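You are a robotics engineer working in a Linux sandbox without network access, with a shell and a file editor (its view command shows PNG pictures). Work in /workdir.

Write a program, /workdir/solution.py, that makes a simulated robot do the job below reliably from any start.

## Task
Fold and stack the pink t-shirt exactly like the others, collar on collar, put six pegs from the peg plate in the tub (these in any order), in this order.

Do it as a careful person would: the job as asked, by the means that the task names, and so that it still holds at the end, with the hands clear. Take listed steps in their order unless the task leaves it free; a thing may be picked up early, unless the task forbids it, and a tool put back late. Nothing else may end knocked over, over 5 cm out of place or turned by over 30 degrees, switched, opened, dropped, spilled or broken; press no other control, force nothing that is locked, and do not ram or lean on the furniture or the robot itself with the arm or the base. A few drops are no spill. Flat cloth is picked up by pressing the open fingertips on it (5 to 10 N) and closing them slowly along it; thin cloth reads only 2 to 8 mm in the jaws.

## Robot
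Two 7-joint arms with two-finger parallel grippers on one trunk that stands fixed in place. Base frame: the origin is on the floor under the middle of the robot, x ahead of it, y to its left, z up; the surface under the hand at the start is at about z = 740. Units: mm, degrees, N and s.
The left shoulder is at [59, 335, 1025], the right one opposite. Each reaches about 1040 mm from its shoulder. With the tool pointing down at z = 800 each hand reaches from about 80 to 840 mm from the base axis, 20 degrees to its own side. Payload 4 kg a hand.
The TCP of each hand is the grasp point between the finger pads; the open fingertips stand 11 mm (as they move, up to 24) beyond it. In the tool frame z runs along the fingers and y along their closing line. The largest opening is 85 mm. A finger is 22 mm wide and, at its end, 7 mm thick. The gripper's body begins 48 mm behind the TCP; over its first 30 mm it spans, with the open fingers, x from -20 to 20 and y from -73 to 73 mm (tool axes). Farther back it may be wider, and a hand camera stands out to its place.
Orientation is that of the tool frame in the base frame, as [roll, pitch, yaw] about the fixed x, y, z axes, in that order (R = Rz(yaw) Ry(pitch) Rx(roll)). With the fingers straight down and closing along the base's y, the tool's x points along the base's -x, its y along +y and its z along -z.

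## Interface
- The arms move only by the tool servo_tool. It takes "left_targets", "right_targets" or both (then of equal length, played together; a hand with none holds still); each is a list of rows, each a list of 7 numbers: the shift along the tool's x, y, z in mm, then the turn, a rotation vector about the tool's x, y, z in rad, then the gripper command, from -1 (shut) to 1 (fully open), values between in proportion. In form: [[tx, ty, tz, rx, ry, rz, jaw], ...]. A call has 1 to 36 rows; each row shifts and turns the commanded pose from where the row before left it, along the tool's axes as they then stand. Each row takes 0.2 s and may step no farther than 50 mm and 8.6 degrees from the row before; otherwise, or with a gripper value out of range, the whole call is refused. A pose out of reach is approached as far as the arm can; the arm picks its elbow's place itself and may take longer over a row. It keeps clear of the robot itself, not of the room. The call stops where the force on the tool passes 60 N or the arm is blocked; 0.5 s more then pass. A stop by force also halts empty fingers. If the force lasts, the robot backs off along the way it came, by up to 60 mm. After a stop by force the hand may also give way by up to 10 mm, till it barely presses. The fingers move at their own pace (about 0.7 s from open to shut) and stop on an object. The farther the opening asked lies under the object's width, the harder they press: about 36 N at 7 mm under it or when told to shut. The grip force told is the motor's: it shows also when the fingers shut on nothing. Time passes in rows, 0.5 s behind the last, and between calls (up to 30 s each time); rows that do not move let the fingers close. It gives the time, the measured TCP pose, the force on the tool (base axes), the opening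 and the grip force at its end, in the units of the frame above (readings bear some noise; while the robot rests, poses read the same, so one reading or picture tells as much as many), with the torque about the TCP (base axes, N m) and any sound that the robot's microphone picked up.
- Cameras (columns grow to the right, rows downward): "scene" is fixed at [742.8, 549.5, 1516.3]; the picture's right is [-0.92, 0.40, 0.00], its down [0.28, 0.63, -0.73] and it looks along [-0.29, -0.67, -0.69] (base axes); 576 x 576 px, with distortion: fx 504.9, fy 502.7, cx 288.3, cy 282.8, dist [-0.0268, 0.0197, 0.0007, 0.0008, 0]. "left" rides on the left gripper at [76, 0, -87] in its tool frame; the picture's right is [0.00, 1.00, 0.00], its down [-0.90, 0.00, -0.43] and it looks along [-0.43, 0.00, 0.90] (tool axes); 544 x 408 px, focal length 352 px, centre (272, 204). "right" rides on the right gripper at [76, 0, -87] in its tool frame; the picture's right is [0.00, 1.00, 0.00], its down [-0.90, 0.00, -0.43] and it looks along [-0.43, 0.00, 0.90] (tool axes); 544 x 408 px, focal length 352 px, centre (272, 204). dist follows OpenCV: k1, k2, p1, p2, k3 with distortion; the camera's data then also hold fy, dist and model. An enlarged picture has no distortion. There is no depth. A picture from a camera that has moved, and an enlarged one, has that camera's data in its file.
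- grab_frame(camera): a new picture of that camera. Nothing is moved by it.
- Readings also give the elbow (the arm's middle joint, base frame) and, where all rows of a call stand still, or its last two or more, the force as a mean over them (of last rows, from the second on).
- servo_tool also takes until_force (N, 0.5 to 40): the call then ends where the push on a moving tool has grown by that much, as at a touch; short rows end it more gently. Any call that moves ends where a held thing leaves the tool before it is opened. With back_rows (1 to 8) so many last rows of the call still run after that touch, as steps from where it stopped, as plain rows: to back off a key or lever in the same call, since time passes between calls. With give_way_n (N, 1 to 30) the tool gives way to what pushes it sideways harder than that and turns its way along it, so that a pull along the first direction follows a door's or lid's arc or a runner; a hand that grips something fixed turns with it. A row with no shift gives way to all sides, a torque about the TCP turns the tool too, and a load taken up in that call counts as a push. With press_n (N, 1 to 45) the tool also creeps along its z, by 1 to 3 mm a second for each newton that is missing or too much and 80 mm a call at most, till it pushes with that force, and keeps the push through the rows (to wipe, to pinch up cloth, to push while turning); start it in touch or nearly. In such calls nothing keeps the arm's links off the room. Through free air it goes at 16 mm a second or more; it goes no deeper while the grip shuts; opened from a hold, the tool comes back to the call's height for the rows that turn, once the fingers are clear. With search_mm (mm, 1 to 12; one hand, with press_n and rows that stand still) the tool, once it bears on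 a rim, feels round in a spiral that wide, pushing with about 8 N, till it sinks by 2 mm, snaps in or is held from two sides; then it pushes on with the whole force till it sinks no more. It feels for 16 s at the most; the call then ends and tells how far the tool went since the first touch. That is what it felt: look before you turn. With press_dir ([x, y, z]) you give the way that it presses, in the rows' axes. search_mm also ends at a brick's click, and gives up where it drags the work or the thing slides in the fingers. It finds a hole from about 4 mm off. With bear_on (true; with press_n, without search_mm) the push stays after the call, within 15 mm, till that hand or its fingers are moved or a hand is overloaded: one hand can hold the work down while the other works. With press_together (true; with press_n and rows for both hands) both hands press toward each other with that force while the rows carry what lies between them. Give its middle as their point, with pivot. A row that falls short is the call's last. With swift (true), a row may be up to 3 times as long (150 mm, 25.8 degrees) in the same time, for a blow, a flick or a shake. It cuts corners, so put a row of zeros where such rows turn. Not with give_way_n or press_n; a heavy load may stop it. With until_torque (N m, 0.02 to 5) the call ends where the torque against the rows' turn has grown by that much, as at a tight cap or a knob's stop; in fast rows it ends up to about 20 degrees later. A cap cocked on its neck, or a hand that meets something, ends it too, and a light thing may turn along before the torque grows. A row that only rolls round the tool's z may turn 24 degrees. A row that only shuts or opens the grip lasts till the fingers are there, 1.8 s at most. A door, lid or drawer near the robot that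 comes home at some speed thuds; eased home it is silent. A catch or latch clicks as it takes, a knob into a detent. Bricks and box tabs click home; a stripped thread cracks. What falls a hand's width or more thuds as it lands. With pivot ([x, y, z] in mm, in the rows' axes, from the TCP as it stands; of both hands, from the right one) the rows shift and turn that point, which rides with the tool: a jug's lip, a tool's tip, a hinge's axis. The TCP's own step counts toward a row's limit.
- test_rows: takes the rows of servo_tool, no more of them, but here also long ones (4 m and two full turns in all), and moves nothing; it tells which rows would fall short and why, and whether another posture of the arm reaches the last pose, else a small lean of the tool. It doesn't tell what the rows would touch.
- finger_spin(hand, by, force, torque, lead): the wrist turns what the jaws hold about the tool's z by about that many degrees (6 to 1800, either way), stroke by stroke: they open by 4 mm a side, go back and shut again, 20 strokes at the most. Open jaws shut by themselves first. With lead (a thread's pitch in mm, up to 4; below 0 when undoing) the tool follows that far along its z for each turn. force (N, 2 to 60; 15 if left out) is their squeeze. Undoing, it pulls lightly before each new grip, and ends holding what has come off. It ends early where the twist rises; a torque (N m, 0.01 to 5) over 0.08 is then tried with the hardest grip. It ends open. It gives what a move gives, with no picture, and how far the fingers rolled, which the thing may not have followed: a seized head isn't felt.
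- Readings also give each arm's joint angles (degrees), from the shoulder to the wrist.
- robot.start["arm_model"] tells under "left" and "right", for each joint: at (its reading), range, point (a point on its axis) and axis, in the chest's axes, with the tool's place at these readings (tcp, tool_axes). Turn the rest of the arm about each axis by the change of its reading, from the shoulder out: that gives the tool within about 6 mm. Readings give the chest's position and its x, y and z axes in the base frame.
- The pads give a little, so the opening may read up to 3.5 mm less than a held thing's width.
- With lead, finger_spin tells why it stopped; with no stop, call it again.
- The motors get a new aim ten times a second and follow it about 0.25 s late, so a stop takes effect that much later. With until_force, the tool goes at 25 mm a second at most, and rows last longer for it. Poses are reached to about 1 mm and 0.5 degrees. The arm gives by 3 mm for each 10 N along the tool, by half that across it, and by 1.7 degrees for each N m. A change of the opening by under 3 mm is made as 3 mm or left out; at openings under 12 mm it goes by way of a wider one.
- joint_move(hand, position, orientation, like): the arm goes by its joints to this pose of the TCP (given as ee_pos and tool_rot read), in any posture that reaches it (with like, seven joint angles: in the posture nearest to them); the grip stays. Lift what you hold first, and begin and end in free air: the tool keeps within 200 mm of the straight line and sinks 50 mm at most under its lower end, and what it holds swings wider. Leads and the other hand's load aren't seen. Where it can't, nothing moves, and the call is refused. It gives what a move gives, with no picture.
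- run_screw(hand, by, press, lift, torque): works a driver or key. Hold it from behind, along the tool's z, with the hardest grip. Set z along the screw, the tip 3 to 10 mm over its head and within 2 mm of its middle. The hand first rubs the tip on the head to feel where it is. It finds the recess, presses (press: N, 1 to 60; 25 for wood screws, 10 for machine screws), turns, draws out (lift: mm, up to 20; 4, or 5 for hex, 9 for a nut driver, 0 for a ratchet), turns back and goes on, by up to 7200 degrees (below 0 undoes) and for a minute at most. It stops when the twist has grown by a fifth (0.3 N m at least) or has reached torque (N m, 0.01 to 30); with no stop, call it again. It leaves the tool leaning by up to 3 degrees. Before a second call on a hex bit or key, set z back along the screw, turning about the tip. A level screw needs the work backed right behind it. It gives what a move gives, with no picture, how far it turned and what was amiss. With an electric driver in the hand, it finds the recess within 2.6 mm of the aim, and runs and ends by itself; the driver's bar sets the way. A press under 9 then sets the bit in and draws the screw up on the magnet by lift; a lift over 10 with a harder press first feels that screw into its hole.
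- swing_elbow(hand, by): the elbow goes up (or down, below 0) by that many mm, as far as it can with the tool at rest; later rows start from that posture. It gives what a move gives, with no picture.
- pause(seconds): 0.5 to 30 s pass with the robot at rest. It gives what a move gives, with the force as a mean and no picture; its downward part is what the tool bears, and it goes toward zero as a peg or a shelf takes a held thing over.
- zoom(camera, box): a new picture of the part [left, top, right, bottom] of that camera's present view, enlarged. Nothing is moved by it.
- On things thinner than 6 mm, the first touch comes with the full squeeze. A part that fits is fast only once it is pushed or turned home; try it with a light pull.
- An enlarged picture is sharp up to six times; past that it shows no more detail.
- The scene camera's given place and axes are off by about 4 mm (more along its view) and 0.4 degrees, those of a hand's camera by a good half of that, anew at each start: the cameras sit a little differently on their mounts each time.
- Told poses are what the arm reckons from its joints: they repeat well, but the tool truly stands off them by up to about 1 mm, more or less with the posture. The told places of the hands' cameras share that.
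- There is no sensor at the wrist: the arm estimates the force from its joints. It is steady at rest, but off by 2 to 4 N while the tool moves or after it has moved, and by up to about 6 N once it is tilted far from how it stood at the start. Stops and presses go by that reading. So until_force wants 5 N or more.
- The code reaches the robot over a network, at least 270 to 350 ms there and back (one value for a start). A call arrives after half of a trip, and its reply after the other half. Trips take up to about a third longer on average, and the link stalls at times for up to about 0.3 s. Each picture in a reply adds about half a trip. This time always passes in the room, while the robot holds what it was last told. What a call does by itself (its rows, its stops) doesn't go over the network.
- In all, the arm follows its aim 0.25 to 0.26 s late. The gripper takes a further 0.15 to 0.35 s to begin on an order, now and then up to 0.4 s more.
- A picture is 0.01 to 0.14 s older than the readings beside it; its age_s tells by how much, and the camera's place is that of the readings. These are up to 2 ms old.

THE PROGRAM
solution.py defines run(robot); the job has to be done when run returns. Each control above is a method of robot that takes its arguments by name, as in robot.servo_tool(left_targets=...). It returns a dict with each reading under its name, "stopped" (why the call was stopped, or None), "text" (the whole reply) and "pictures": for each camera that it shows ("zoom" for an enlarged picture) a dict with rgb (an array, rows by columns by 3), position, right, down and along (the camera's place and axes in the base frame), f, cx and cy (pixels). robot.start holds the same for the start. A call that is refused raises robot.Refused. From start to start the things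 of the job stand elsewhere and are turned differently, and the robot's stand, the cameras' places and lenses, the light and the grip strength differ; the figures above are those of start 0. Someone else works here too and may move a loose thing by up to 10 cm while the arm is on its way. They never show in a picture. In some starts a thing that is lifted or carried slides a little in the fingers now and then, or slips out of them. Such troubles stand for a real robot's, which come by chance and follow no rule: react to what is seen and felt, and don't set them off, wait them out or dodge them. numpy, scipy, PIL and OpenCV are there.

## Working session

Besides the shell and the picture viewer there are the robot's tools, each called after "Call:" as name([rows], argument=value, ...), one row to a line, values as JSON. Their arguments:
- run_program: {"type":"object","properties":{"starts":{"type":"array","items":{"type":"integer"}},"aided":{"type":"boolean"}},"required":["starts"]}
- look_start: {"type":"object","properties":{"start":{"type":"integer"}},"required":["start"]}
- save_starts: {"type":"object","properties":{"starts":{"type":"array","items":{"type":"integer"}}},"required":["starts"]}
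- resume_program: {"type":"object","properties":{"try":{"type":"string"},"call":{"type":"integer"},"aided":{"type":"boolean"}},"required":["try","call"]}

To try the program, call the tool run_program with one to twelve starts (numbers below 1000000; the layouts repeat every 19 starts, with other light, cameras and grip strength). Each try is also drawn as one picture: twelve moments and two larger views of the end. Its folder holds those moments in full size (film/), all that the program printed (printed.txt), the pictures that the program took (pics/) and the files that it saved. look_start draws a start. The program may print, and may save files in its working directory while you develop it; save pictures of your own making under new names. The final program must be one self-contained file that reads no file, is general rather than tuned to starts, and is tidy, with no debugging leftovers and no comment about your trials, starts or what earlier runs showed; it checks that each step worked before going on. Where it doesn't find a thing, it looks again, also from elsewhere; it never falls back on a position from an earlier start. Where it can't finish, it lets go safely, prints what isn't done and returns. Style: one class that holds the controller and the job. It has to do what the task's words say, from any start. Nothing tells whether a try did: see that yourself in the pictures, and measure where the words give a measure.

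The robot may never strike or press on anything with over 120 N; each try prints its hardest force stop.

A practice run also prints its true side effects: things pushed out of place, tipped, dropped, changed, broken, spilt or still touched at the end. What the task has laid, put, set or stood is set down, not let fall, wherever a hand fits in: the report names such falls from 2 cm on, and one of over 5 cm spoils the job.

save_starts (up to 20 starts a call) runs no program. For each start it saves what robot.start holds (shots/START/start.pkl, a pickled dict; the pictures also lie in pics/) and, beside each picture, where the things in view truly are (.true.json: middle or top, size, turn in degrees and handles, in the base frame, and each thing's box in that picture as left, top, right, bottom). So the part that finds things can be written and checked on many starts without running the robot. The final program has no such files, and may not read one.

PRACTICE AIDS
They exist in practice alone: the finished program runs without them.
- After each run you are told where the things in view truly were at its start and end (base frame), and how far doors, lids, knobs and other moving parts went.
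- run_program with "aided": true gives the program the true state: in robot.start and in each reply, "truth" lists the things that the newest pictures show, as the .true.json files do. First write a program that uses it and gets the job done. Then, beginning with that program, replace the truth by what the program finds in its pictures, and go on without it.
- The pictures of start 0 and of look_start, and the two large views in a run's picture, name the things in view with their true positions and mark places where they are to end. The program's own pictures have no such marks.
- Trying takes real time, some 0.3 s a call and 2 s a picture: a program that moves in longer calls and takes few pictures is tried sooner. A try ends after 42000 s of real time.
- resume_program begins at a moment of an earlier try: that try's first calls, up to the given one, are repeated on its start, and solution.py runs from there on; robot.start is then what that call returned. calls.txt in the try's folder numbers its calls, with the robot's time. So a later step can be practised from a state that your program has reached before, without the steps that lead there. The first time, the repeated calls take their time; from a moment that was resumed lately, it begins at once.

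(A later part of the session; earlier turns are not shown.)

View /workdir/tmp/v.png

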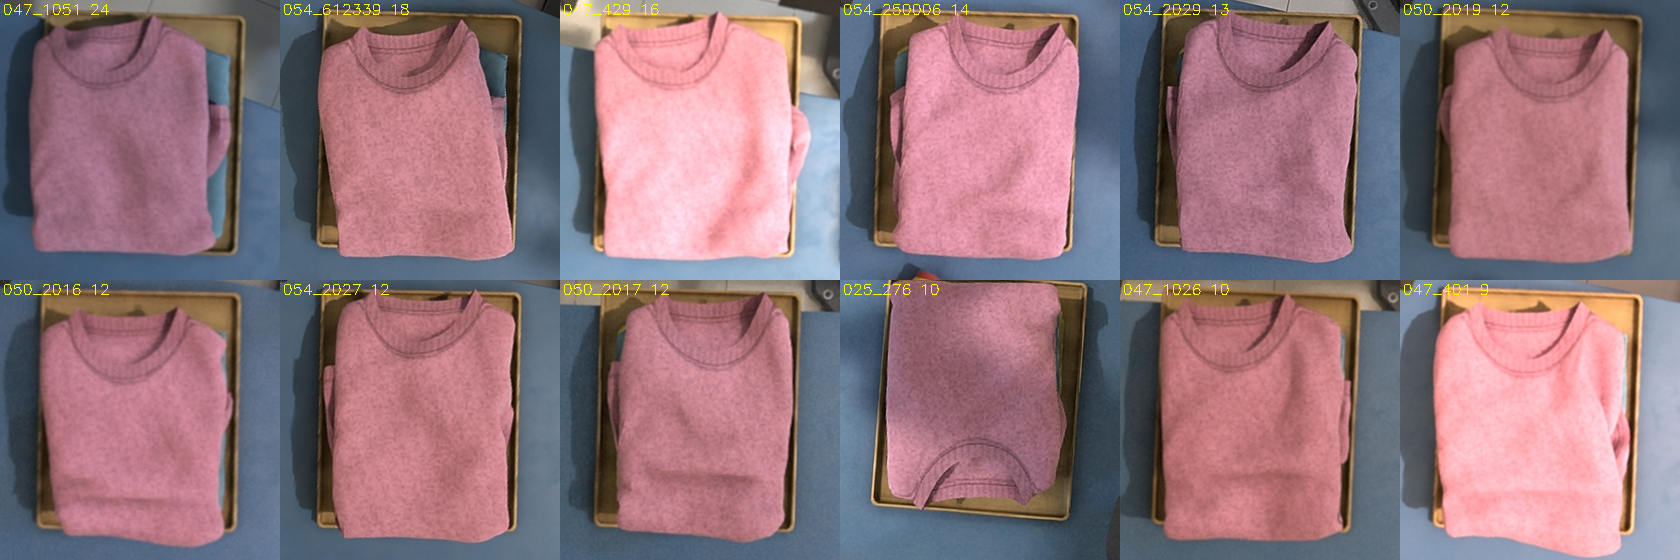

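```bash
cd /workdir && cp final.py solution.py && cp final.py tmp/final_v8.py
```

```text
(no output)
```

Call:
run_program(starts=[3004,3005,3006,3007,3008,3009,3010,3013,3014,3015,3017,3019])

```text
start 3004: the program ran to its end; ended at 516 s after 206 calls; force stops 0; side effects: none; picture: runs/055_start3004/film.png
truly, at the start (base frame, mm): pink t-shirt middle [784.0, 12.0, 772.0], its own corners (two of the hem, then the upper outer ends) [[863.0, 19.0, 741.0], [791.0, 9.0, 741.0], [732.0, 109.0, 741.0], [842.0, -63.0, 741.0]], the middle of its top edge [700.0, 32.0, 745.0], 21% lying open; peg middle [317.0, -100.0, 752.0], turned -17.0 degrees; tub top [597.0, 16.0, 744.0], turned 7.0 degrees; peg middle [348.0, 10.0, 752.0], turned 164.0 degrees; peg middle [374.0, 81.0, 752.0], turned 160.0 degrees; peg middle [323.0, -62.0, 752.0], turned 157.0 degrees; peg middle [343.0, -29.0, 752.0], turned -20.0 degrees; peg middle [368.0, 43.0, 752.0], turned -22.0 degrees; grooved post middle [550.0, 315.0, 829.0], turned -90.0 degrees; grooved post middle [550.0, 365.0, 829.0], turned -90.0 degrees; corner knob middle [470.0, 310.0, 752.0], turned -90.0 degrees; tub middle [597.0, 16.0, 778.0], turned 7.0 degrees; grooved post middle [550.0, 415.0, 829.0], turned -90.0 degrees; corner knob middle [470.0, 365.0, 752.0], turned -90.0 degrees; top frame middle [350.0, 320.0, 745.0], turned -90.0 degrees; corner knob middle [470.0, 420.0, 752.0], turned -90.0 degrees
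truly, at the end (base frame, mm): pink t-shirt middle [408.0, -640.0, 803.0], its own corners (two of the hem, then the upper outer ends) [[487.0, -611.0, 793.0], [448.0, -680.0, 793.0], [468.0, -661.0, 813.0], [447.0, -668.0, 798.0]], the middle of its top edge [529.0, -697.0, 787.0], 28% lying open; peg middle [589.0, 11.0, 752.0], turned -65.0 degrees; peg middle [600.0, 10.0, 768.0], turned 6.0 degrees; peg middle [597.0, 32.0, 768.0], turned -174.0 degrees; peg middle [585.0, 14.0, 784.0], turned -63.0 degrees; peg middle [608.0, 25.0, 784.0], turned 109.0 degrees; folded blue t-shirt middle [434.0, -649.0, 775.0], turned -113.0 degrees; peg plate middle [346.0, -10.0, 745.0], turned -20.0 degrees; folded yellow t-shirt middle [444.0, -644.0, 754.0], turned -116.0 degrees; clothes tray middle [441.0, -647.0, 746.0], turned -114.0 degrees

start 3005: the program ran to its end; ended at 494 s after 204 calls; force stops 0; side effects: none; picture: runs/055_start3005/film.png
truly, at the start (base frame, mm): pink t-shirt middle [829.0, 50.0, 772.0], its own corners (two of the hem, then the upper outer ends) [[908.0, 52.0, 741.0], [835.0, 46.0, 741.0], [782.0, 150.0, 741.0], [881.0, -29.0, 741.0]], the middle of its top edge [746.0, 75.0, 745.0], 20% lying open; peg middle [448.0, -13.0, 752.0], turned 7.0 degrees; tub top [640.0, 90.0, 744.0], turned 3.0 degrees; peg middle [452.0, -88.0, 752.0], turned 3.0 degrees; peg middle [434.0, 101.0, 752.0], turned -174.0 degrees; peg middle [438.0, 25.0, 752.0], turned -177.0 degrees; peg middle [442.0, -51.0, 752.0], turned -179.0 degrees; peg middle [444.0, 63.0, 752.0], turned 0.0 degrees; grooved post middle [600.0, 365.0, 829.0], turned -90.0 degrees; grooved post middle [600.0, 415.0, 829.0], turned -90.0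 degrees; corner knob middle [520.0, 360.0, 752.0], turned -90.0 degrees; top frame middle [400.0, 370.0, 745.0], turned -90.0 degrees; grooved post middle [600.0, 465.0, 829.0], turned -90.0 degrees; corner knob middle [520.0, 415.0, 752.0], turned -90.0 degrees; peg plate middle [443.0, 6.0, 745.0], turned -177.0 degrees; tub middle [640.0, 90.0, 778.0], turned 3.0 degrees
truly, at the end (base frame, mm): pink t-shirt middle [469.0, -642.0, 802.0], its own corners (two of the hem, then the upper outer ends) [[540.0, -616.0, 798.0], [506.0, -694.0, 790.0], [526.0, -630.0, 816.0], [504.0, -697.0, 796.0]], the middle of its top edge [599.0, -656.0, 788.0], 29% lying open; peg middle [635.0, 76.0, 752.0], turned -58.0 degrees; tub top [638.0, 83.0, 744.0], turned 3.0 degrees; peg middle [654.0, 93.0, 753.0], turned 122.0 degrees; peg middle [642.0, 71.0, 768.0], turned 5.0 degrees; peg middle [638.0, 88.0, 769.0], turned -175.0 degrees; peg middle [627.0, 72.0, 784.0], turned -55.0 degrees; peg middle [646.0, 86.0, 786.0], turned 121.0 degrees; folded blue t-shirt middle [484.0, -645.0, 775.0], turned -101.0 degrees; peg plate middle [443.0, 6.0, 745.0], turned -177.0 degrees; folded yellow t-shirt middle [493.0, -647.0, 754.0], turned -104.0 degrees; clothes tray middle [490.0, -641.0, 746.0], turned -102.0 degrees

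start 3006: the program ran to its end; ended at 1214 s after 411 calls; force stops 5, the hardest at 73 N; side effects: none; picture: runs/055_start3006/film.png
truly, at the start (base frame, mm): pink t-shirt middle [737.0, 227.0, 772.0], its own corners (two of the hem, then the upper outer ends) [[816.0, 216.0, 741.0], [743.0, 222.0, 741.0], [708.0, 333.0, 741.0], [776.0, 140.0, 741.0]], the middle of its top edge [659.0, 265.0, 745.0], 21% lying open; peg middle [352.0, 322.0, 752.0], turned 167.0 degrees; tub top [537.0, 312.0, 744.0], turned -1.0 degrees; peg middle [335.0, 248.0, 752.0], turned 171.0 degrees; peg middle [318.0, 174.0, 752.0], turned 164.0 degrees; peg middle [334.0, 209.0, 752.0], turned -13.0 degrees; peg middle [351.0, 283.0, 752.0], turned -15.0 degrees; peg middle [317.0, 135.0, 752.0], turned -10.0 degrees; grooved post middle [500.0, 565.0, 829.0], turned -90.0 degrees; grooved post middle [500.0, 615.0, 829.0], turned -90.0 degrees; grooved post middle [500.0, 665.0, 829.0], turned -90.0 degrees; corner knob middle [420.0, 560.0, 752.0], turned -90.0 degrees; corner knob middle [420.0, 615.0, 752.0], turned -90.0 degrees; corner knob middle [420.0, 670.0, 752.0], turned -90.0 degrees; top frame middle [300.0, 570.0, 745.0], turned -90.0 degrees; tub middle [537.0, 312.0, 778.0], turned -1.0 degrees
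truly, at the end (base frame, mm): pink t-shirt middle [410.0, -74.0, 749.0], its own corners (two of the hem, then the upper outer ends) [[210.0, -125.0, 748.0], [222.0, -95.0, 749.0], [487.0, -83.0, 757.0], [496.0, -16.0, 761.0]], the middle of its top edge [607.0, -48.0, 742.0], 50% lying open; peg middle [352.0, 322.0, 752.0], turned 167.0 degrees; tub top [537.0, 312.0, 744.0], turned -1.0 degrees; peg middle [335.0, 248.0, 752.0], turned 171.0 degrees; peg middle [318.0, 174.0, 752.0], turned 164.0 degrees; peg middle [334.0, 209.0, 752.0], turned -13.0 degrees; peg middle [351.0, 283.0, 752.0], turned -15.0 degrees; peg middle [317.0, 135.0, 752.0], turned -10.0 degrees; folded blue t-shirt middle [366.0, -434.0, 775.0], turned -83.0 degrees; folded yellow t-shirt middle [378.0, -424.0, 754.0], turned -85.0 degrees; clothes tray middle [371.0, -429.0, 746.0], turned -84.0 degrees; peg plate middle [335.0, 228.0, 745.0], turned -13.0 degrees
Not done: folding and stacking the pink shirt, putting the pegs in the tub (the arm met something)

start 3007: the program ran to its end; ended at 562 s after 225 calls; force stops 0; side effects: none; picture: runs/055_start3007/film.png
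truly, at the start (base frame, mm): pink t-shirt middle [833.0, 338.0, 772.0], its own corners (two of the hem, then the upper outer ends) [[913.0, 337.0, 741.0], [840.0, 334.0, 741.0], [791.0, 440.0, 741.0], [883.0, 258.0, 741.0]], the middle of its top edge [751.0, 367.0, 745.0], 20% lying open; peg middle [414.0, 311.0, 752.0], turned -168.0 degrees; tub top [643.0, 406.0, 744.0], turned -13.0 degrees; peg middle [378.0, 459.0, 752.0], turned -163.0 degrees; peg middle [413.0, 350.0, 752.0], turned 18.0 degrees; peg middle [395.0, 424.0, 752.0], turned 11.0 degrees; peg middle [431.0, 276.0, 752.0], turned 14.0 degrees; peg middle [396.0, 385.0, 752.0], turned -166.0 degrees; grooved post middle [600.0, 665.0, 829.0], turned -90.0 degrees; grooved post middle [600.0, 715.0, 829.0], turned -90.0 degrees; top frame middle [400.0, 670.0, 745.0], turned -90.0 degrees; corner knob middle [520.0, 660.0, 752.0], turned -90.0 degrees; peg plate middle [405.0, 367.0, 745.0], turned -166.0 degrees; grooved post middle [600.0, 765.0, 829.0], turned -90.0 degrees; corner knob middle [520.0, 715.0, 752.0], turned -90.0 degrees; corner knob middle [520.0, 770.0, 752.0], turned -90.0 degrees
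truly, at the end (base frame, mm): pink t-shirt middle [474.0, -387.0, 803.0], its own corners (two of the hem, then the upper outer ends) [[567.0, -388.0, 791.0], [505.0, -430.0, 795.0], [526.0, -419.0, 801.0], [506.0, -440.0, 789.0]], the middle of its top edge [600.0, -422.0, 787.0], 28% lying open; peg middle [645.0, 391.0, 752.0], turned -27.0 degrees; tub top [645.0, 397.0, 744.0], turned -12.0 degrees; peg middle [653.0, 414.0, 753.0], turned 159.0 degrees; peg middle [657.0, 387.0, 768.0], turned 42.0 degrees; peg middle [637.0, 394.0, 768.0], turned -144.0 degrees; peg middle [640.0, 380.0, 784.0], turned -29.0 degrees; peg middle [650.0, 403.0, 785.0], turned 152.0 degrees; peg plate middle [405.0, 367.0, 745.0], turned -166.0 degrees; folded yellow t-shirt middle [501.0, -393.0, 754.0], turned -115.0 degrees; clothes tray middle [498.0, -395.0, 746.0], turned -113.0 degrees

start 3008: the program ran to its end; ended at 639 s after 267 calls; force stops 0; side effects: none; picture: runs/055_start3008/film.png
truly, at the start (base frame, mm): pink t-shirt middle [934.0, -155.0, 772.0], its own corners (two of the hem, then the upper outer ends) [[1012.0, -140.0, 741.0], [941.0, -158.0, 741.0], [872.0, -64.0, 741.0], [999.0, -224.0, 741.0]], the middle of its top edge [848.0, -144.0, 745.0], 21% lying open; peg middle [468.0, -137.0, 752.0], turned -1.0 degrees; peg middle [461.0, -213.0, 752.0], turned -5.0 degrees; peg middle [456.0, -174.0, 752.0], turned 173.0 degrees; peg middle [475.0, -61.0, 752.0], turned -8.0 degrees; peg middle [470.0, -23.0, 752.0], turned 178.0 degrees; peg middle [463.0, -98.0, 752.0], turned 175.0 degrees; grooved post middle [700.0, 165.0, 829.0], turned -90.0 degrees; grooved post middle [700.0, 215.0, 829.0], turned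 -90.0 degrees; corner knob middle [620.0, 160.0, 752.0], turned -90.0 degrees; top frame middle [500.0, 170.0, 745.0], turned -90.0 degrees; grooved post middle [700.0, 265.0, 829.0], turned -90.0 degrees; corner knob middle [620.0, 215.0, 752.0], turned -90.0 degrees; peg plate middle [465.0, -118.0, 745.0], turned 175.0 degrees; corner knob middle [620.0, 270.0, 752.0], turned -90.0 degrees; tub middle [741.0, -193.0, 778.0], turned -13.0 degrees
truly, at the end (base frame, mm): pink t-shirt middle [567.0, -804.0, 802.0], its own corners (two of the hem, then the upper outer ends) [[645.0, -810.0, 791.0], [609.0, -849.0, 787.0], [635.0, -851.0, 796.0], [600.0, -827.0, 792.0]], the middle of its top edge [691.0, -831.0, 787.0], 29% lying open; peg middle [739.0, -204.0, 769.0], turned -139.0 degrees; peg middle [740.0, -218.0, 784.0], turned -25.0 degrees; peg middle [748.0, -196.0, 785.0], turned 158.0 degrees; peg plate middle [465.0, -118.0, 745.0], turned 175.0 degrees; grooved post middle [700.0, 265.0, 829.0], turned -90.0 degrees

start 3009: the program ran to its end; ended at 484 s after 205 calls; force stops 0; side effects: none; picture: runs/055_start3009/film.png
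truly, at the start (base frame, mm): pink t-shirt middle [768.0, 307.0, 772.0], its own corners (two of the hem, then the upper outer ends) [[847.0, 315.0, 741.0], [775.0, 304.0, 741.0], [715.0, 404.0, 741.0], [826.0, 232.0, 741.0]], the middle of its top edge [684.0, 326.0, 745.0], 21% lying open; peg middle [321.0, 401.0, 752.0], turned -174.0 degrees; tub top [601.0, 249.0, 744.0], turned -1.0 degrees; peg middle [349.0, 213.0, 752.0], turned 9.0 degrees; peg middle [333.0, 364.0, 752.0], turned 4.0 degrees; peg middle [341.0, 289.0, 752.0], turned 6.0 degrees; peg middle [329.0, 326.0, 752.0], turned -170.0 degrees; peg middle [337.0, 250.0, 752.0], turned -177.0 degrees; grooved post middle [550.0, 615.0, 829.0], turned -90.0 degrees; grooved post middle [550.0, 665.0, 829.0], turned -90.0 degrees; peg plate middle [335.0, 307.0, 745.0], turned 6.0 degrees; grooved post middle [550.0, 715.0, 829.0], turned -90.0 degrees; tub middle [601.0, 249.0, 778.0], turned -1.0 degrees; corner knob middle [470.0, 610.0, 752.0], turned -90.0 degrees; corner knob middle [470.0, 665.0, 752.0], turned -90.0 degrees; top frame middle [350.0, 620.0, 745.0], turned -90.0 degrees
truly, at the end (base frame, mm): pink t-shirt middle [379.0, -391.0, 802.0], its own corners (two of the hem, then the upper outer ends) [[453.0, -369.0, 788.0], [422.0, -439.0, 800.0], [436.0, -392.0, 812.0], [445.0, -408.0, 797.0]], the middle of its top edge [506.0, -420.0, 787.0], 30% lying open; peg middle [595.0, 236.0, 752.0], turned -43.0 degrees; tub top [598.0, 244.0, 744.0], turned 0.0 degrees; peg middle [604.0, 255.0, 753.0], turned 139.0 degrees; peg middle [605.0, 232.0, 768.0], turned 22.0 degrees; peg middle [599.0, 249.0, 769.0], turned -158.0 degrees; peg middle [591.0, 229.0, 785.0], turned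 -37.0 degrees; peg middle [604.0, 250.0, 786.0], turned 135.0 degrees; folded blue t-shirt middle [400.0, -393.0, 775.0], turned -101.0 degrees; peg plate middle [335.0, 306.0, 745.0], turned 6.0 degrees; folded yellow t-shirt middle [409.0, -395.0, 754.0], turned -104.0 degrees; clothes tray middle [405.0, -390.0, 746.0], turned -102.0 degrees

start 3010: the program ran to its end; ended at 556 s after 230 calls; force stops 0; side effects: none; picture: runs/055_start3010/film.png
truly, at the start (base frame, mm): pink t-shirt middle [839.0, 165.0, 772.0], its own corners (two of the hem, then the upper outer ends) [[915.0, 188.0, 741.0], [847.0, 163.0, 741.0], [768.0, 250.0, 741.0], [911.0, 103.0, 741.0]], the middle of its top edge [752.0, 168.0, 745.0], 20% lying open; peg middle [440.0, 227.0, 752.0], turned 164.0 degrees; peg middle [414.0, 155.0, 752.0], turned 157.0 degrees; peg middle [409.0, 117.0, 752.0], turned -17.0 degrees; peg middle [460.0, 260.0, 752.0], turned -22.0 degrees; peg middle [465.0, 298.0, 752.0], turned 160.0 degrees; peg middle [434.0, 188.0, 752.0], turned -20.0 degrees; grooved post middle [600.0, 465.0, 829.0], turned -90.0 degrees; grooved post middle [600.0, 515.0, 829.0], turned -90.0 degrees; grooved post middle [600.0, 565.0, 829.0], turned -90.0 degrees; corner knob middle [520.0, 460.0, 752.0], turned -90.0 degrees; corner knob middle [520.0, 515.0, 752.0], turned -90.0 degrees; top frame middle [400.0, 470.0, 745.0], turned -90.0 degrees; corner knob middle [520.0, 570.0, 752.0], turned -90.0 degrees; peg plate middle [437.0, 208.0, 745.0], turned -20.0 degrees; tub middle [643.0, 143.0, 778.0], turned 10.0 degrees
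truly, at the end (base frame, mm): pink t-shirt middle [419.0, -546.0, 801.0], its own corners (two of the hem, then the upper outer ends) [[490.0, -514.0, 791.0], [487.0, -580.0, 795.0], [478.0, -532.0, 809.0], [461.0, -573.0, 801.0]], the middle of its top edge [552.0, -556.0, 787.0], 29% lying open; peg middle [641.0, 134.0, 752.0], turned -48.0 degrees; tub top [644.0, 142.0, 744.0], turned 11.0 degrees; peg middle [652.0, 153.0, 753.0], turned 133.0 degrees; peg middle [649.0, 127.0, 768.0], turned 13.0 degrees; peg middle [643.0, 143.0, 769.0], turned -167.0 degrees; peg middle [635.0, 129.0, 784.0], turned -49.0 degrees; peg middle [651.0, 152.0, 786.0], turned 127.0 degrees; peg plate middle [437.0, 208.0, 745.0], turned -20.0 degrees

start 3013: the program ran to its end; ended at 599 s after 250 calls; force stops 0; side effects: none; picture: runs/055_start3013/film.png
truly, at the start (base frame, mm): pink t-shirt middle [843.0, -286.0, 772.0], its own corners (two of the hem, then the upper outer ends) [[919.0, -264.0, 741.0], [851.0, -288.0, 741.0], [772.0, -202.0, 741.0], [915.0, -349.0, 741.0]], the middle of its top edge [757.0, -284.0, 745.0], 20% lying open; peg middle [405.0, -319.0, 752.0], turned 13.0 degrees; tub top [636.0, -279.0, 744.0], turned -5.0 degrees; peg middle [391.0, -244.0, 752.0], turned 10.0 degrees; peg middle [362.0, -133.0, 752.0], turned -170.0 degrees; peg middle [376.0, -208.0, 752.0], turned -166.0 degrees; peg middle [390.0, -283.0, 752.0], turned -173.0 degrees; peg middle [377.0, -169.0, 752.0], turned 8.0 degrees; top frame middle [400.0, 70.0, 745.0], turned -90.0 degrees; grooved post middle [600.0, 65.0, 829.0], turned -90.0 degrees; corner knob middle [520.0, 60.0, 752.0], turned -90.0 degrees; grooved post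 middle [600.0, 115.0, 829.0], turned -90.0 degrees; corner knob middle [520.0, 115.0, 752.0], turned -90.0 degrees; grooved post middle [600.0, 165.0, 829.0], turned -90.0 degrees; peg plate middle [384.0, -226.0, 745.0], turned 10.0 degrees; corner knob middle [520.0, 170.0, 752.0], turned -90.0 degrees
truly, at the end (base frame, mm): pink t-shirt middle [446.0, -910.0, 801.0], its own corners (two of the hem, then the upper outer ends) [[503.0, -862.0, 793.0], [502.0, -905.0, 793.0], [462.0, -843.0, 811.0], [511.0, -921.0, 789.0]], the middle of its top edge [567.0, -868.0, 787.0], 29% lying open; peg middle [632.0, -299.0, 752.0], turned -27.0 degrees; tub top [632.0, -290.0, 744.0], turned -3.0 degrees; peg middle [643.0, -276.0, 753.0], turned 144.0 degrees; peg middle [640.0, -301.0, 768.0], turned 34.0 degrees; peg middle [623.0, -291.0, 769.0], turned -149.0 degrees; peg middle [626.0, -305.0, 784.0], turned -31.0 degrees; peg middle [635.0, -288.0, 785.0], turned 145.0 degrees; grooved post middle [600.0, 165.0, 829.0], turned -90.0 degrees; grooved post middle [600.0, 115.0, 829.0], turned -90.0 degrees; peg plate middle [382.0, -219.0, 745.0], turned 11.0 degrees; corner knob middle [520.0, 170.0, 752.0], turned -90.0 degrees; grooved post middle [600.0, 65.0, 829.0], turned -90.0 degrees; corner knob middle [520.0, 115.0, 752.0], turned -90.0 degrees

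start 3014: the program ran to its end; ended at 530 s after 211 calls; force stops 0; side effects: none; picture: runs/055_start3014/film.png
truly, at the start (base frame, mm): pink t-shirt middle [801.0, 7.0, 772.0], its own corners (two of the hem, then the upper outer ends) [[880.0, 3.0, 741.0], [807.0, 3.0, 741.0], [762.0, 110.0, 741.0], [848.0, -75.0, 741.0]], the middle of its top edge [720.0, 38.0, 745.0], 21% lying open; peg middle [438.0, -24.0, 752.0], turned -169.0 degrees; tub top [593.0, -9.0, 744.0], turned 0.0 degrees; peg middle [421.0, 89.0, 752.0], turned 10.0 degrees; peg middle [405.0, 125.0, 752.0], turned -164.0 degrees; peg middle [438.0, 15.0, 752.0], turned 17.0 degrees; peg middle [455.0, -59.0, 752.0], turned 13.0 degrees; peg middle [421.0, 50.0, 752.0], turned -167.0 degrees; grooved post middle [550.0, 315.0, 829.0], turned -90.0 degrees; tub middle [593.0, -9.0, 778.0], turned 0.0 degrees; grooved post middle [550.0, 365.0, 829.0], turned -90.0 degrees; corner knob middle [470.0, 310.0, 752.0], turned -90.0 degrees; peg plate middle [430.0, 33.0, 745.0], turned -167.0 degrees; grooved post middle [550.0, 415.0, 829.0], turned -90.0 degrees; top frame middle [350.0, 320.0, 745.0], turned -90.0 degrees; corner knob middle [470.0, 365.0, 752.0], turned -90.0 degrees
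truly, at the end (base frame, mm): pink t-shirt middle [427.0, -647.0, 802.0], its own corners (two of the hem, then the upper outer ends) [[482.0, -650.0, 788.0], [434.0, -715.0, 794.0], [479.0, -655.0, 805.0], [498.0, -694.0, 795.0]], the middle of its top edge [545.0, -714.0, 783.0], 28% lying open; peg middle [598.0, -23.0, 752.0], turned -3.0 degrees; tub top [597.0, -15.0, 744.0], turned -3.0 degrees; peg middle [599.0, -2.0, 753.0], turned -178.0 degrees; peg middle [610.0, -20.0, 768.0], turned 63.0 degrees; peg middle [593.0, -15.0, 770.0], turned -117.0 degrees; peg middle [602.0, -32.0, 785.0], turned 6.0 degrees; peg middle [599.0, -6.0, 787.0], turned 174.0 degrees; grooved post middle [550.0, 415.0, 829.0], turned -90.0 degrees; grooved post middle [550.0, 365.0, 829.0], turned -90.0 degrees; grooved post middle [550.0, 315.0, 829.0], turned -90.0 degrees; peg plate middle [430.0, 33.0, 745.0], turned -167.0 degrees; corner knob middle [470.0, 420.0, 752.0], turned -90.0 degrees; corner knob middle [470.0, 365.0, 752.0], turned -90.0 degrees

start 3015: the program ran to its end; ended at 534 s after 210 calls; force stops 0; side effects: none; picture: runs/055_start3015/film.png
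truly, at the start (base frame, mm): pink t-shirt middle [807.0, -11.0, 772.0], its own corners (two of the hem, then the upper outer ends) [[887.0, -12.0, 741.0], [814.0, -15.0, 741.0], [765.0, 91.0, 741.0], [857.0, -91.0, 741.0]], the middle of its top edge [725.0, 17.0, 745.0], 21% lying open; peg middle [386.0, 28.0, 752.0], turned 67.0 degrees; tub top [585.0, 1.0, 744.0], turned -5.0 degrees; peg middle [418.0, 5.0, 752.0], turned -116.0 degrees; peg middle [348.0, 36.0, 752.0], turned -109.0 degrees; peg middle [456.0, -2.0, 752.0], turned 70.0 degrees; peg middle [316.0, 58.0, 752.0], turned 65.0 degrees; peg middle [278.0, 66.0, 752.0], turned -113.0 degrees; grooved post middle [550.0, 315.0, 829.0], turned -90.0 degrees; grooved post middle [550.0, 365.0, 829.0], turned -90.0 degrees; grooved post middle [550.0, 415.0, 829.0], turned -90.0 degrees; corner knob middle [470.0, 310.0, 752.0], turned -90.0 degrees; corner knob middle [470.0, 365.0, 752.0], turned -90.0 degrees; top frame middle [350.0, 320.0, 745.0], turned -90.0 degrees; corner knob middle [470.0, 420.0, 752.0], turned -90.0 degrees; tub middle [585.0, 1.0, 778.0], turned -5.0 degrees
truly, at the end (base frame, mm): peg middle [573.0, -7.0, 752.0], turned 114.0 degrees; tub top [577.0, -4.0, 744.0], turned -5.0 degrees; peg middle [595.0, -1.0, 753.0], turned -82.0 degrees; peg middle [574.0, -11.0, 769.0], turned -163.0 degrees; peg middle [579.0, 14.0, 768.0], turned -1.0 degrees; peg middle [560.0, -13.0, 783.0], turned 113.0 degrees; peg middle [583.0, -5.0, 787.0], turned -65.0 degrees; grooved post middle [550.0, 415.0, 829.0], turned -90.0 degrees; grooved post middle [550.0, 365.0, 829.0], turned -90.0 degrees; grooved post middle [550.0, 315.0, 829.0], turned -90.0 degrees; peg plate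 middle [372.0, 29.0, 745.0], turned 67.0 degrees; corner knob middle [470.0, 420.0, 752.0], turned -90.0 degrees; corner knob middle [470.0, 365.0, 752.0], turned -90.0 degrees

start 3017: the program ran to its end; ended at 524 s after 208 calls; force stops 0; side effects: none; picture: runs/055_start3017/film.png
truly, at the start (base frame, mm): pink t-shirt middle [903.0, 109.0, 772.0], its own corners (two of the hem, then the upper outer ends) [[981.0, 100.0, 741.0], [909.0, 104.0, 741.0], [870.0, 214.0, 741.0], [944.0, 24.0, 741.0]], the middle of its top edge [823.0, 144.0, 745.0], 21% lying open; peg middle [420.0, 173.0, 752.0], turned 41.0 degrees; peg middle [524.0, 62.0, 752.0], turned 46.0 degrees; peg middle [472.0, 117.0, 752.0], turned 43.0 degrees; peg middle [388.0, 195.0, 752.0], turned -137.0 degrees; peg middle [492.0, 84.0, 752.0], turned -140.0 degrees; peg middle [440.0, 139.0, 752.0], turned -133.0 degrees; grooved post middle [650.0, 415.0, 829.0], turned -90.0 degrees; grooved post middle [650.0, 465.0, 829.0], turned -90.0 degrees; top frame middle [450.0, 420.0, 745.0], turned -90.0 degrees; corner knob middle [570.0, 410.0, 752.0], turned -90.0 degrees; grooved post middle [650.0, 515.0, 829.0], turned -90.0 degrees; corner knob middle [570.0, 465.0, 752.0], turned -90.0 degrees; corner knob middle [570.0, 520.0, 752.0], turned -90.0 degrees; peg plate middle [456.0, 128.0, 745.0], turned 43.0 degrees; tub middle [690.0, 129.0, 778.0], turned -9.0 degrees
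truly, at the end (base frame, mm): pink t-shirt middle [487.0, -587.0, 801.0], its own corners (two of the hem, then the upper outer ends) [[547.0, -567.0, 787.0], [547.0, -626.0, 794.0], [520.0, -557.0, 821.0], [561.0, -555.0, 797.0]], the middle of its top edge [620.0, -576.0, 788.0], 29% lying open; peg middle [687.0, 120.0, 752.0], turned -55.0 degrees; tub top [693.0, 128.0, 744.0], turned -9.0 degrees; peg middle [699.0, 134.0, 752.0], turned 124.0 degrees; peg middle [696.0, 120.0, 768.0], turned 18.0 degrees; peg middle [688.0, 142.0, 768.0], turned -161.0 degrees; peg middle [689.0, 119.0, 784.0], turned -53.0 degrees; peg middle [702.0, 135.0, 784.0], turned 121.0 degrees; peg plate middle [460.0, 124.0, 745.0], turned 43.0 degrees

start 3019: the program ran to its end; ended at 515 s after 216 calls; force stops 0; side effects: none; picture: runs/055_start3019/film.png
truly, at the start (base frame, mm): pink t-shirt middle [892.0, 7.0, 772.0], its own corners (two of the hem, then the upper outer ends) [[967.0, 33.0, 741.0], [899.0, 5.0, 741.0], [816.0, 87.0, 741.0], [966.0, -52.0, 741.0]], the middle of its top edge [805.0, 5.0, 745.0], 21% lying open; peg middle [496.0, -32.0, 752.0], turned 130.0 degrees; tub top [703.0, 63.0, 744.0], turned -1.0 degrees; peg middle [470.0, -61.0, 752.0], turned -54.0 degrees; peg middle [408.0, -105.0, 752.0], turned -51.0 degrees; peg middle [558.0, 12.0, 752.0], turned 126.0 degrees; peg middle [531.0, -16.0, 752.0], turned -56.0 degrees; peg middle [434.0, -77.0, 752.0], turned 123.0 degrees; peg plate middle [483.0, -47.0, 745.0], turned -54.0 degrees; grooved post middle [650.0, 315.0, 829.0], turned -90.0 degrees; top frame middle [450.0, 320.0, 745.0], turned -90.0 degrees; corner knob middle [570.0, 310.0,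 752.0], turned -90.0 degrees; grooved post middle [650.0, 365.0, 829.0], turned -90.0 degrees; tub middle [703.0, 63.0, 778.0], turned -1.0 degrees; corner knob middle [570.0, 365.0, 752.0], turned -90.0 degrees; grooved post middle [650.0, 415.0, 829.0], turned -90.0 degrees
truly, at the end (base frame, mm): pink t-shirt middle [528.0, -726.0, 802.0], its own corners (two of the hem, then the upper outer ends) [[585.0, -678.0, 791.0], [584.0, -734.0, 804.0], [540.0, -673.0, 807.0], [572.0, -758.0, 808.0]], the middle of its top edge [653.0, -678.0, 787.0], 28% lying open; peg middle [699.0, 56.0, 752.0], turned -60.0 degrees; tub top [707.0, 63.0, 744.0], turned -3.0 degrees; peg middle [713.0, 67.0, 752.0], turned 119.0 degrees; peg middle [708.0, 51.0, 768.0], turned 15.0 degrees; peg middle [704.0, 75.0, 768.0], turned -168.0 degrees; peg middle [697.0, 54.0, 784.0], turned -55.0 degrees; peg middle [717.0, 69.0, 784.0], turned 116.0 degrees; peg plate middle [483.0, -47.0, 745.0], turned -54.0 degrees; folded blue t-shirt middle [551.0, -711.0, 775.0], turned -65.0 degrees; folded yellow t-shirt middle [558.0, -705.0, 754.0], turned -67.0 degrees
```

```bash
cd /workdir; cmp solution.py tmp/final_v8.py; (python3 tmp/seq7.py 055 > tmp/o1.txt 2>&1 & N=400 python3 tmp/fin2.py 055; wait); cat tmp/o1.txt | cut -c1-200; cp tmp/v.png tmp/v55.png; grep -v "servo_tool$\|grab_frame$\|joint_move$" runs/055_start3006/calls.txt | head -20; ls runs/055_start3006/pics | grep png | tr '\n' ' '
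```

```text
3004 166_right beyond sides [ 5. -6.] fold/collar [21. -3.] size [188. 247.] turn 1 tray off [ 4. -2. -0.] pile in tray [ 6. -7.] [ 5. -6.]
3005 162_right beyond sides [ 1. -2.] fold/collar [ 7. 10.] size [188. 246.] turn 0 tray off [-0.  9. -1.] pile in tray [ 5. -7.] [ 3. -7.]
3006 no stack
3007 186_right beyond sides [ 8. -3.] fold/collar [14.  3.] size [193. 246.] turn 4 tray off [-1.  3. -0.] pile in tray [ 5. -6.] [ 4. -6.]
3008 234_right beyond sides [2. 4.] fold/collar [8. 4.] size [195. 241.] turn 4 tray off [-1.  5. -2.] pile in tray [ 5. -5.] [ 3. -4.]
3009 163_right beyond sides [3. 2.] fold/collar [15.  1.] size [194. 245.] turn 1 tray off [ 3. -3. -0.] pile in tray [ 5. -7.] [ 5. -5.]
3010 193_right beyond sides [3. 2.] fold/collar [19. -4.] size [194. 244.] turn 2 tray off [-1. -4. -0.] pile in tray [ 5. -6.] [ 3. -5.]
3013 215_right beyond sides [3. 1.] fold/collar [13.  4.] size [193. 246.] turn 1 tray off [-4.  0. -1.] pile in tray [ 4. -7.] [ 4. -7.]
3014 171_right beyond sides [-5. -8.] fold/collar [ 7. 14.] size [176. 250.] turn -1 tray off [-1.  2. -0.] pile in tray [ 5. -6.] [ 4. -7.]
3015 168_right beyond sides [5. 0.] fold/collar [ 4. 10.] size [194. 243.] turn 3 tray off [-4.  1. -0.] pile in tray [ 4. -6.] [ 4. -5.]
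3017 166_right beyond sides [ 9. -0.] fold/collar [6. 6.] size [197. 241.] turn 3 tray off [-1. -3.  0.] pile in tray [ 5. -5.] [ 4. -5.]
3019 178_right beyond sides [ 2. -1.] fold/collar [16.  6.] size [190. 250.] turn -8 tray off [ 4. -2. -0.] pile in tray [ 5. -7.] [ 3. -7.]
3004 ['flat', 'side', 'side', 'side', 'side', 'packet', 'packet', 'stack', 'stack']
3005 ['flat', 'side', 'side', 'side', 'side', 'packet', 'packet', 'stack', 'stack']
3006 
3006 ['flat', 'side', 'side', 'side', 'side']
3007 ['flat', 'side', 'side', 'side', 'side', 'packet', 'packet', 'stack', 'stack']
3008 ['flat', 'side', 'side', 'side', 'side', 'packet', 'packet', 'stack', 'stack', 'stack', 'stack']
3009 ['flat', 'side', 'side', 'side', 'side', 'packet', 'packet', 'stack', 'stack']
3010 ['flat', 'side', 'side', 'side', 'side', 'packet', 'packet', 'stack', 'stack']
3013 ['flat', 'side', 'side', 'side', 'side', 'packet', 'packet', 'stack', 'stack', 'stack', 'stack']
3014 ['flat', 'side', 'side', 'side', 'side', 'packet', 'packet', 'stack', 'stack']
3015 ['flat', 'side', 'side', 'side', 'side', 'packet', 'packet', 'stack', 'stack']
3017 ['flat', 'side', 'side', 'side', 'side', 'packet', 'packet', 'stack', 'stack']
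3019 ['flat', 'side', 'side', 'side', 'side', 'packet', 'packet', 'stack', 'stack', 'stack']
122 356.4 s pause
123 357.9 s pause
124 359.5 s pause
137 404.4 s pause
138 406.0 s pause
139 407.5 s pause
282 838.0 s pause
000_left.png 000_right.png 000_scene.png 005_left.png 006_right.png 010_right.png 014_right.png 017_right.png 021_left.png 033_right.png 049_right.png 066_right.png 067_right.png 079_right.png 090_right.png 101_right.png 112_right.png 125_right.png 136_right.png 153_right.png 170_right.png 186_right.png 198_right.png 209_right.png 221_right.png 234_right.png 235_right.png 246_right.png 257_right.png 269_right.png 270_right.png 280_right.png 289_right.png 299_right.png 308_right.png 318_right.png 328_right.png 340_right.png 353_right.png 364_right.png 374_right.png 386_right.png 387_right.png 398_right.png 408_right.png 420_right.png 421_right.png 433_right.png 443_right.png 452_right.png 462_right.png 
```

View /workdir/tmp/v55.png

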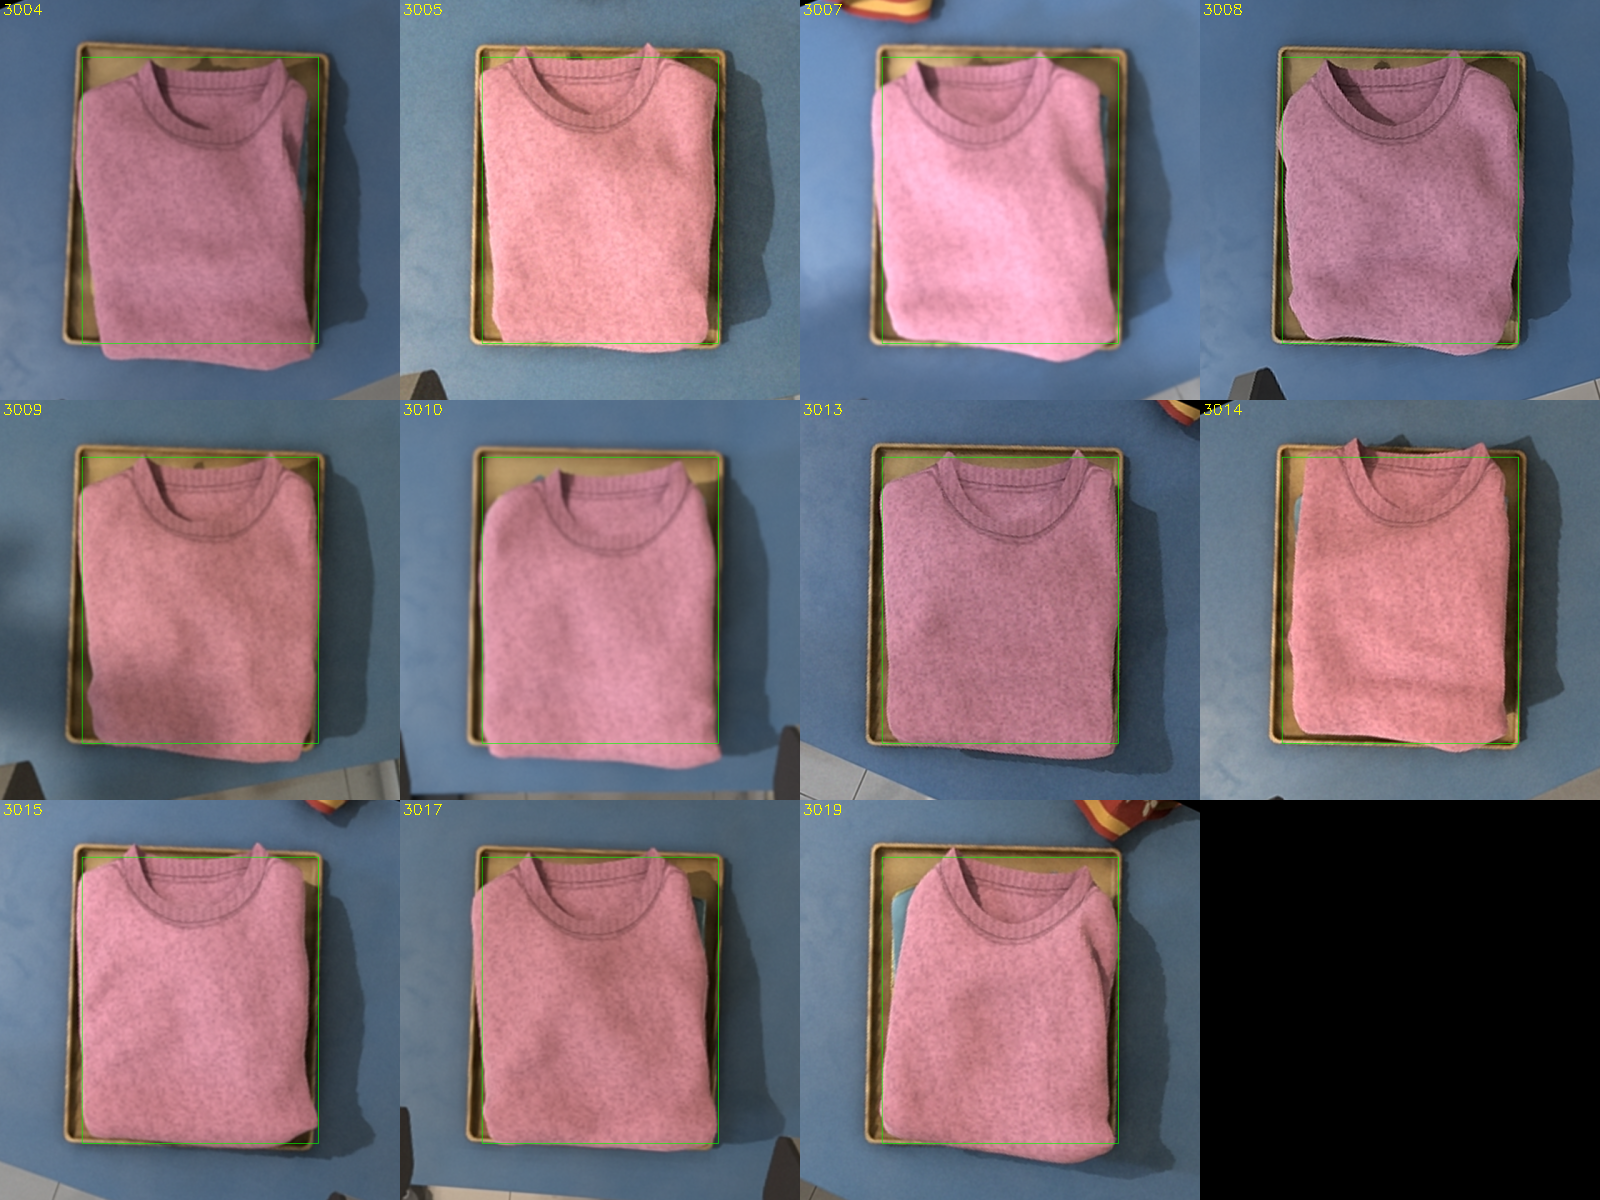

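View /workdir/runs/055_start3006/film.png

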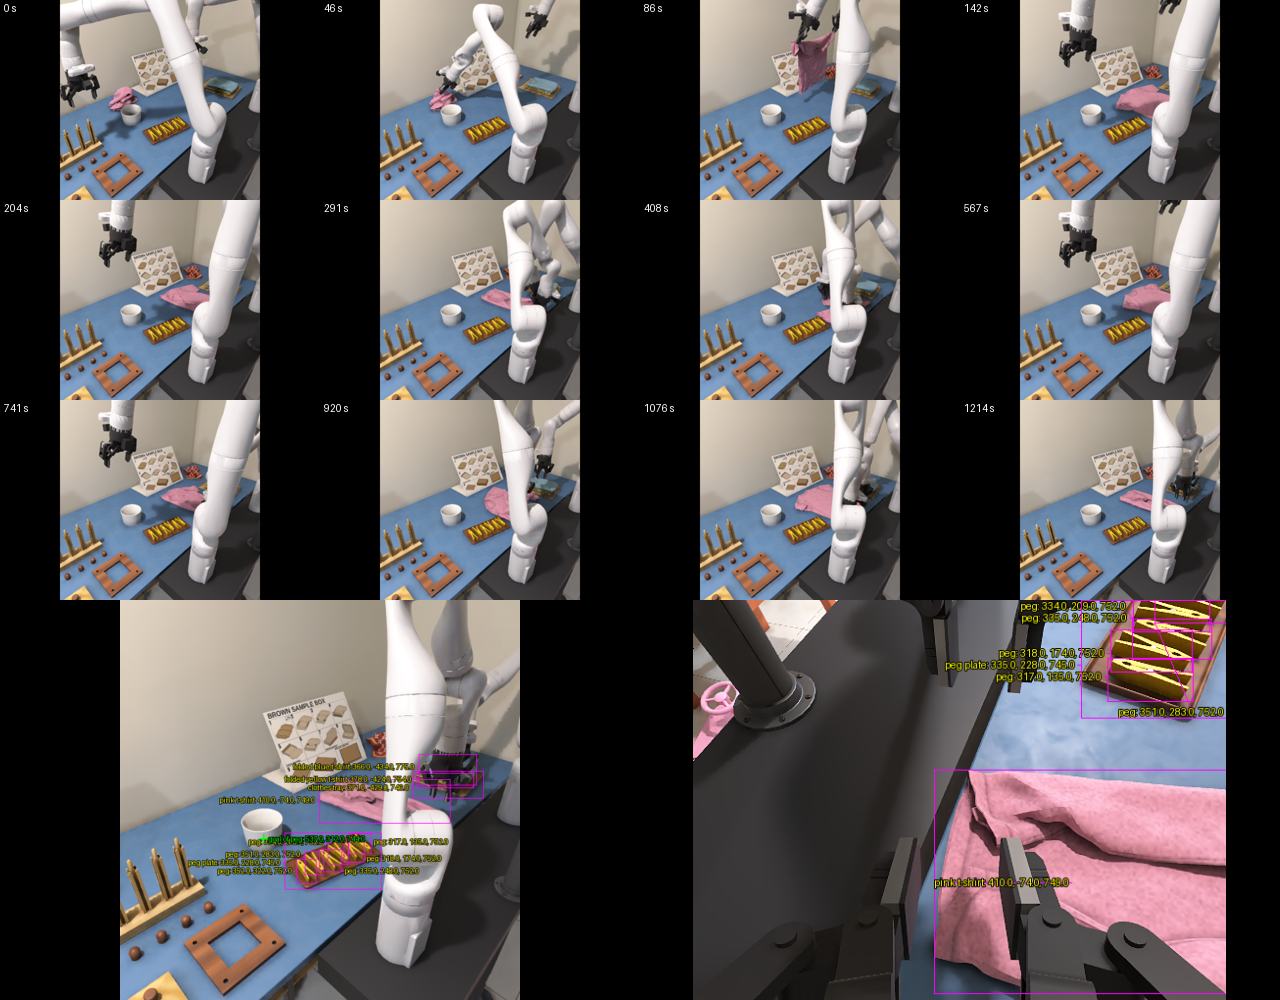

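```bash
cd /workdir; ls runs | tail -15; cat runs/055_start3006/printed.txt | head -80; sed -n 100,150p runs/055_start3006/calls.txt
```

```text
054_start612339
054_start64022
054_start888877
055_start3004
055_start3005
055_start3006
055_start3007
055_start3008
055_start3009
055_start3010
055_start3013
055_start3014
055_start3015
055_start3017
055_start3019
Not done: folding and stacking the pink shirt, putting the pegs in the tub (the arm met something)
100 292.7 s servo_tool
101 296.1 s servo_tool
102 297.5 s servo_tool
103 302.5 s servo_tool
104 302.8 s grab_frame
105 309.2 s servo_tool
106 312.6 s servo_tool
107 315.1 s servo_tool
108 316.1 s servo_tool
109 317.8 s servo_tool
110 320.1 s servo_tool
111 324.3 s servo_tool
112 325.5 s servo_tool
113 330.0 s servo_tool
114 332.1 s servo_tool
115 333.4 s servo_tool
116 338.4 s servo_tool
117 343.6 s joint_move
118 344.0 s grab_frame
119 348.5 s servo_tool
120 351.9 s servo_tool
121 354.8 s servo_tool
122 356.4 s pause
123 357.9 s pause
124 359.5 s pause
125 364.1 s servo_tool
126 365.5 s servo_tool
127 370.5 s servo_tool
128 372.7 s servo_tool
129 374.1 s servo_tool
130 380.4 s servo_tool
131 385.7 s joint_move
132 389.1 s joint_move
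133 389.5 s grab_frame
134 396.2 s servo_tool
135 399.6 s servo_tool
136 402.7 s servo_tool
137 404.4 s pause
138 406.0 s pause
139 407.5 s pause
140 409.4 s servo_tool
141 412.6 s servo_tool
142 416.7 s servo_tool
143 421.5 s servo_tool
144 423.7 s servo_tool
145 424.9 s servo_tool
146 429.6 s servo_tool
147 429.9 s grab_frame
148 434.3 s servo_tool
149 437.6 s servo_tool
150 441.2 s servo_tool
```

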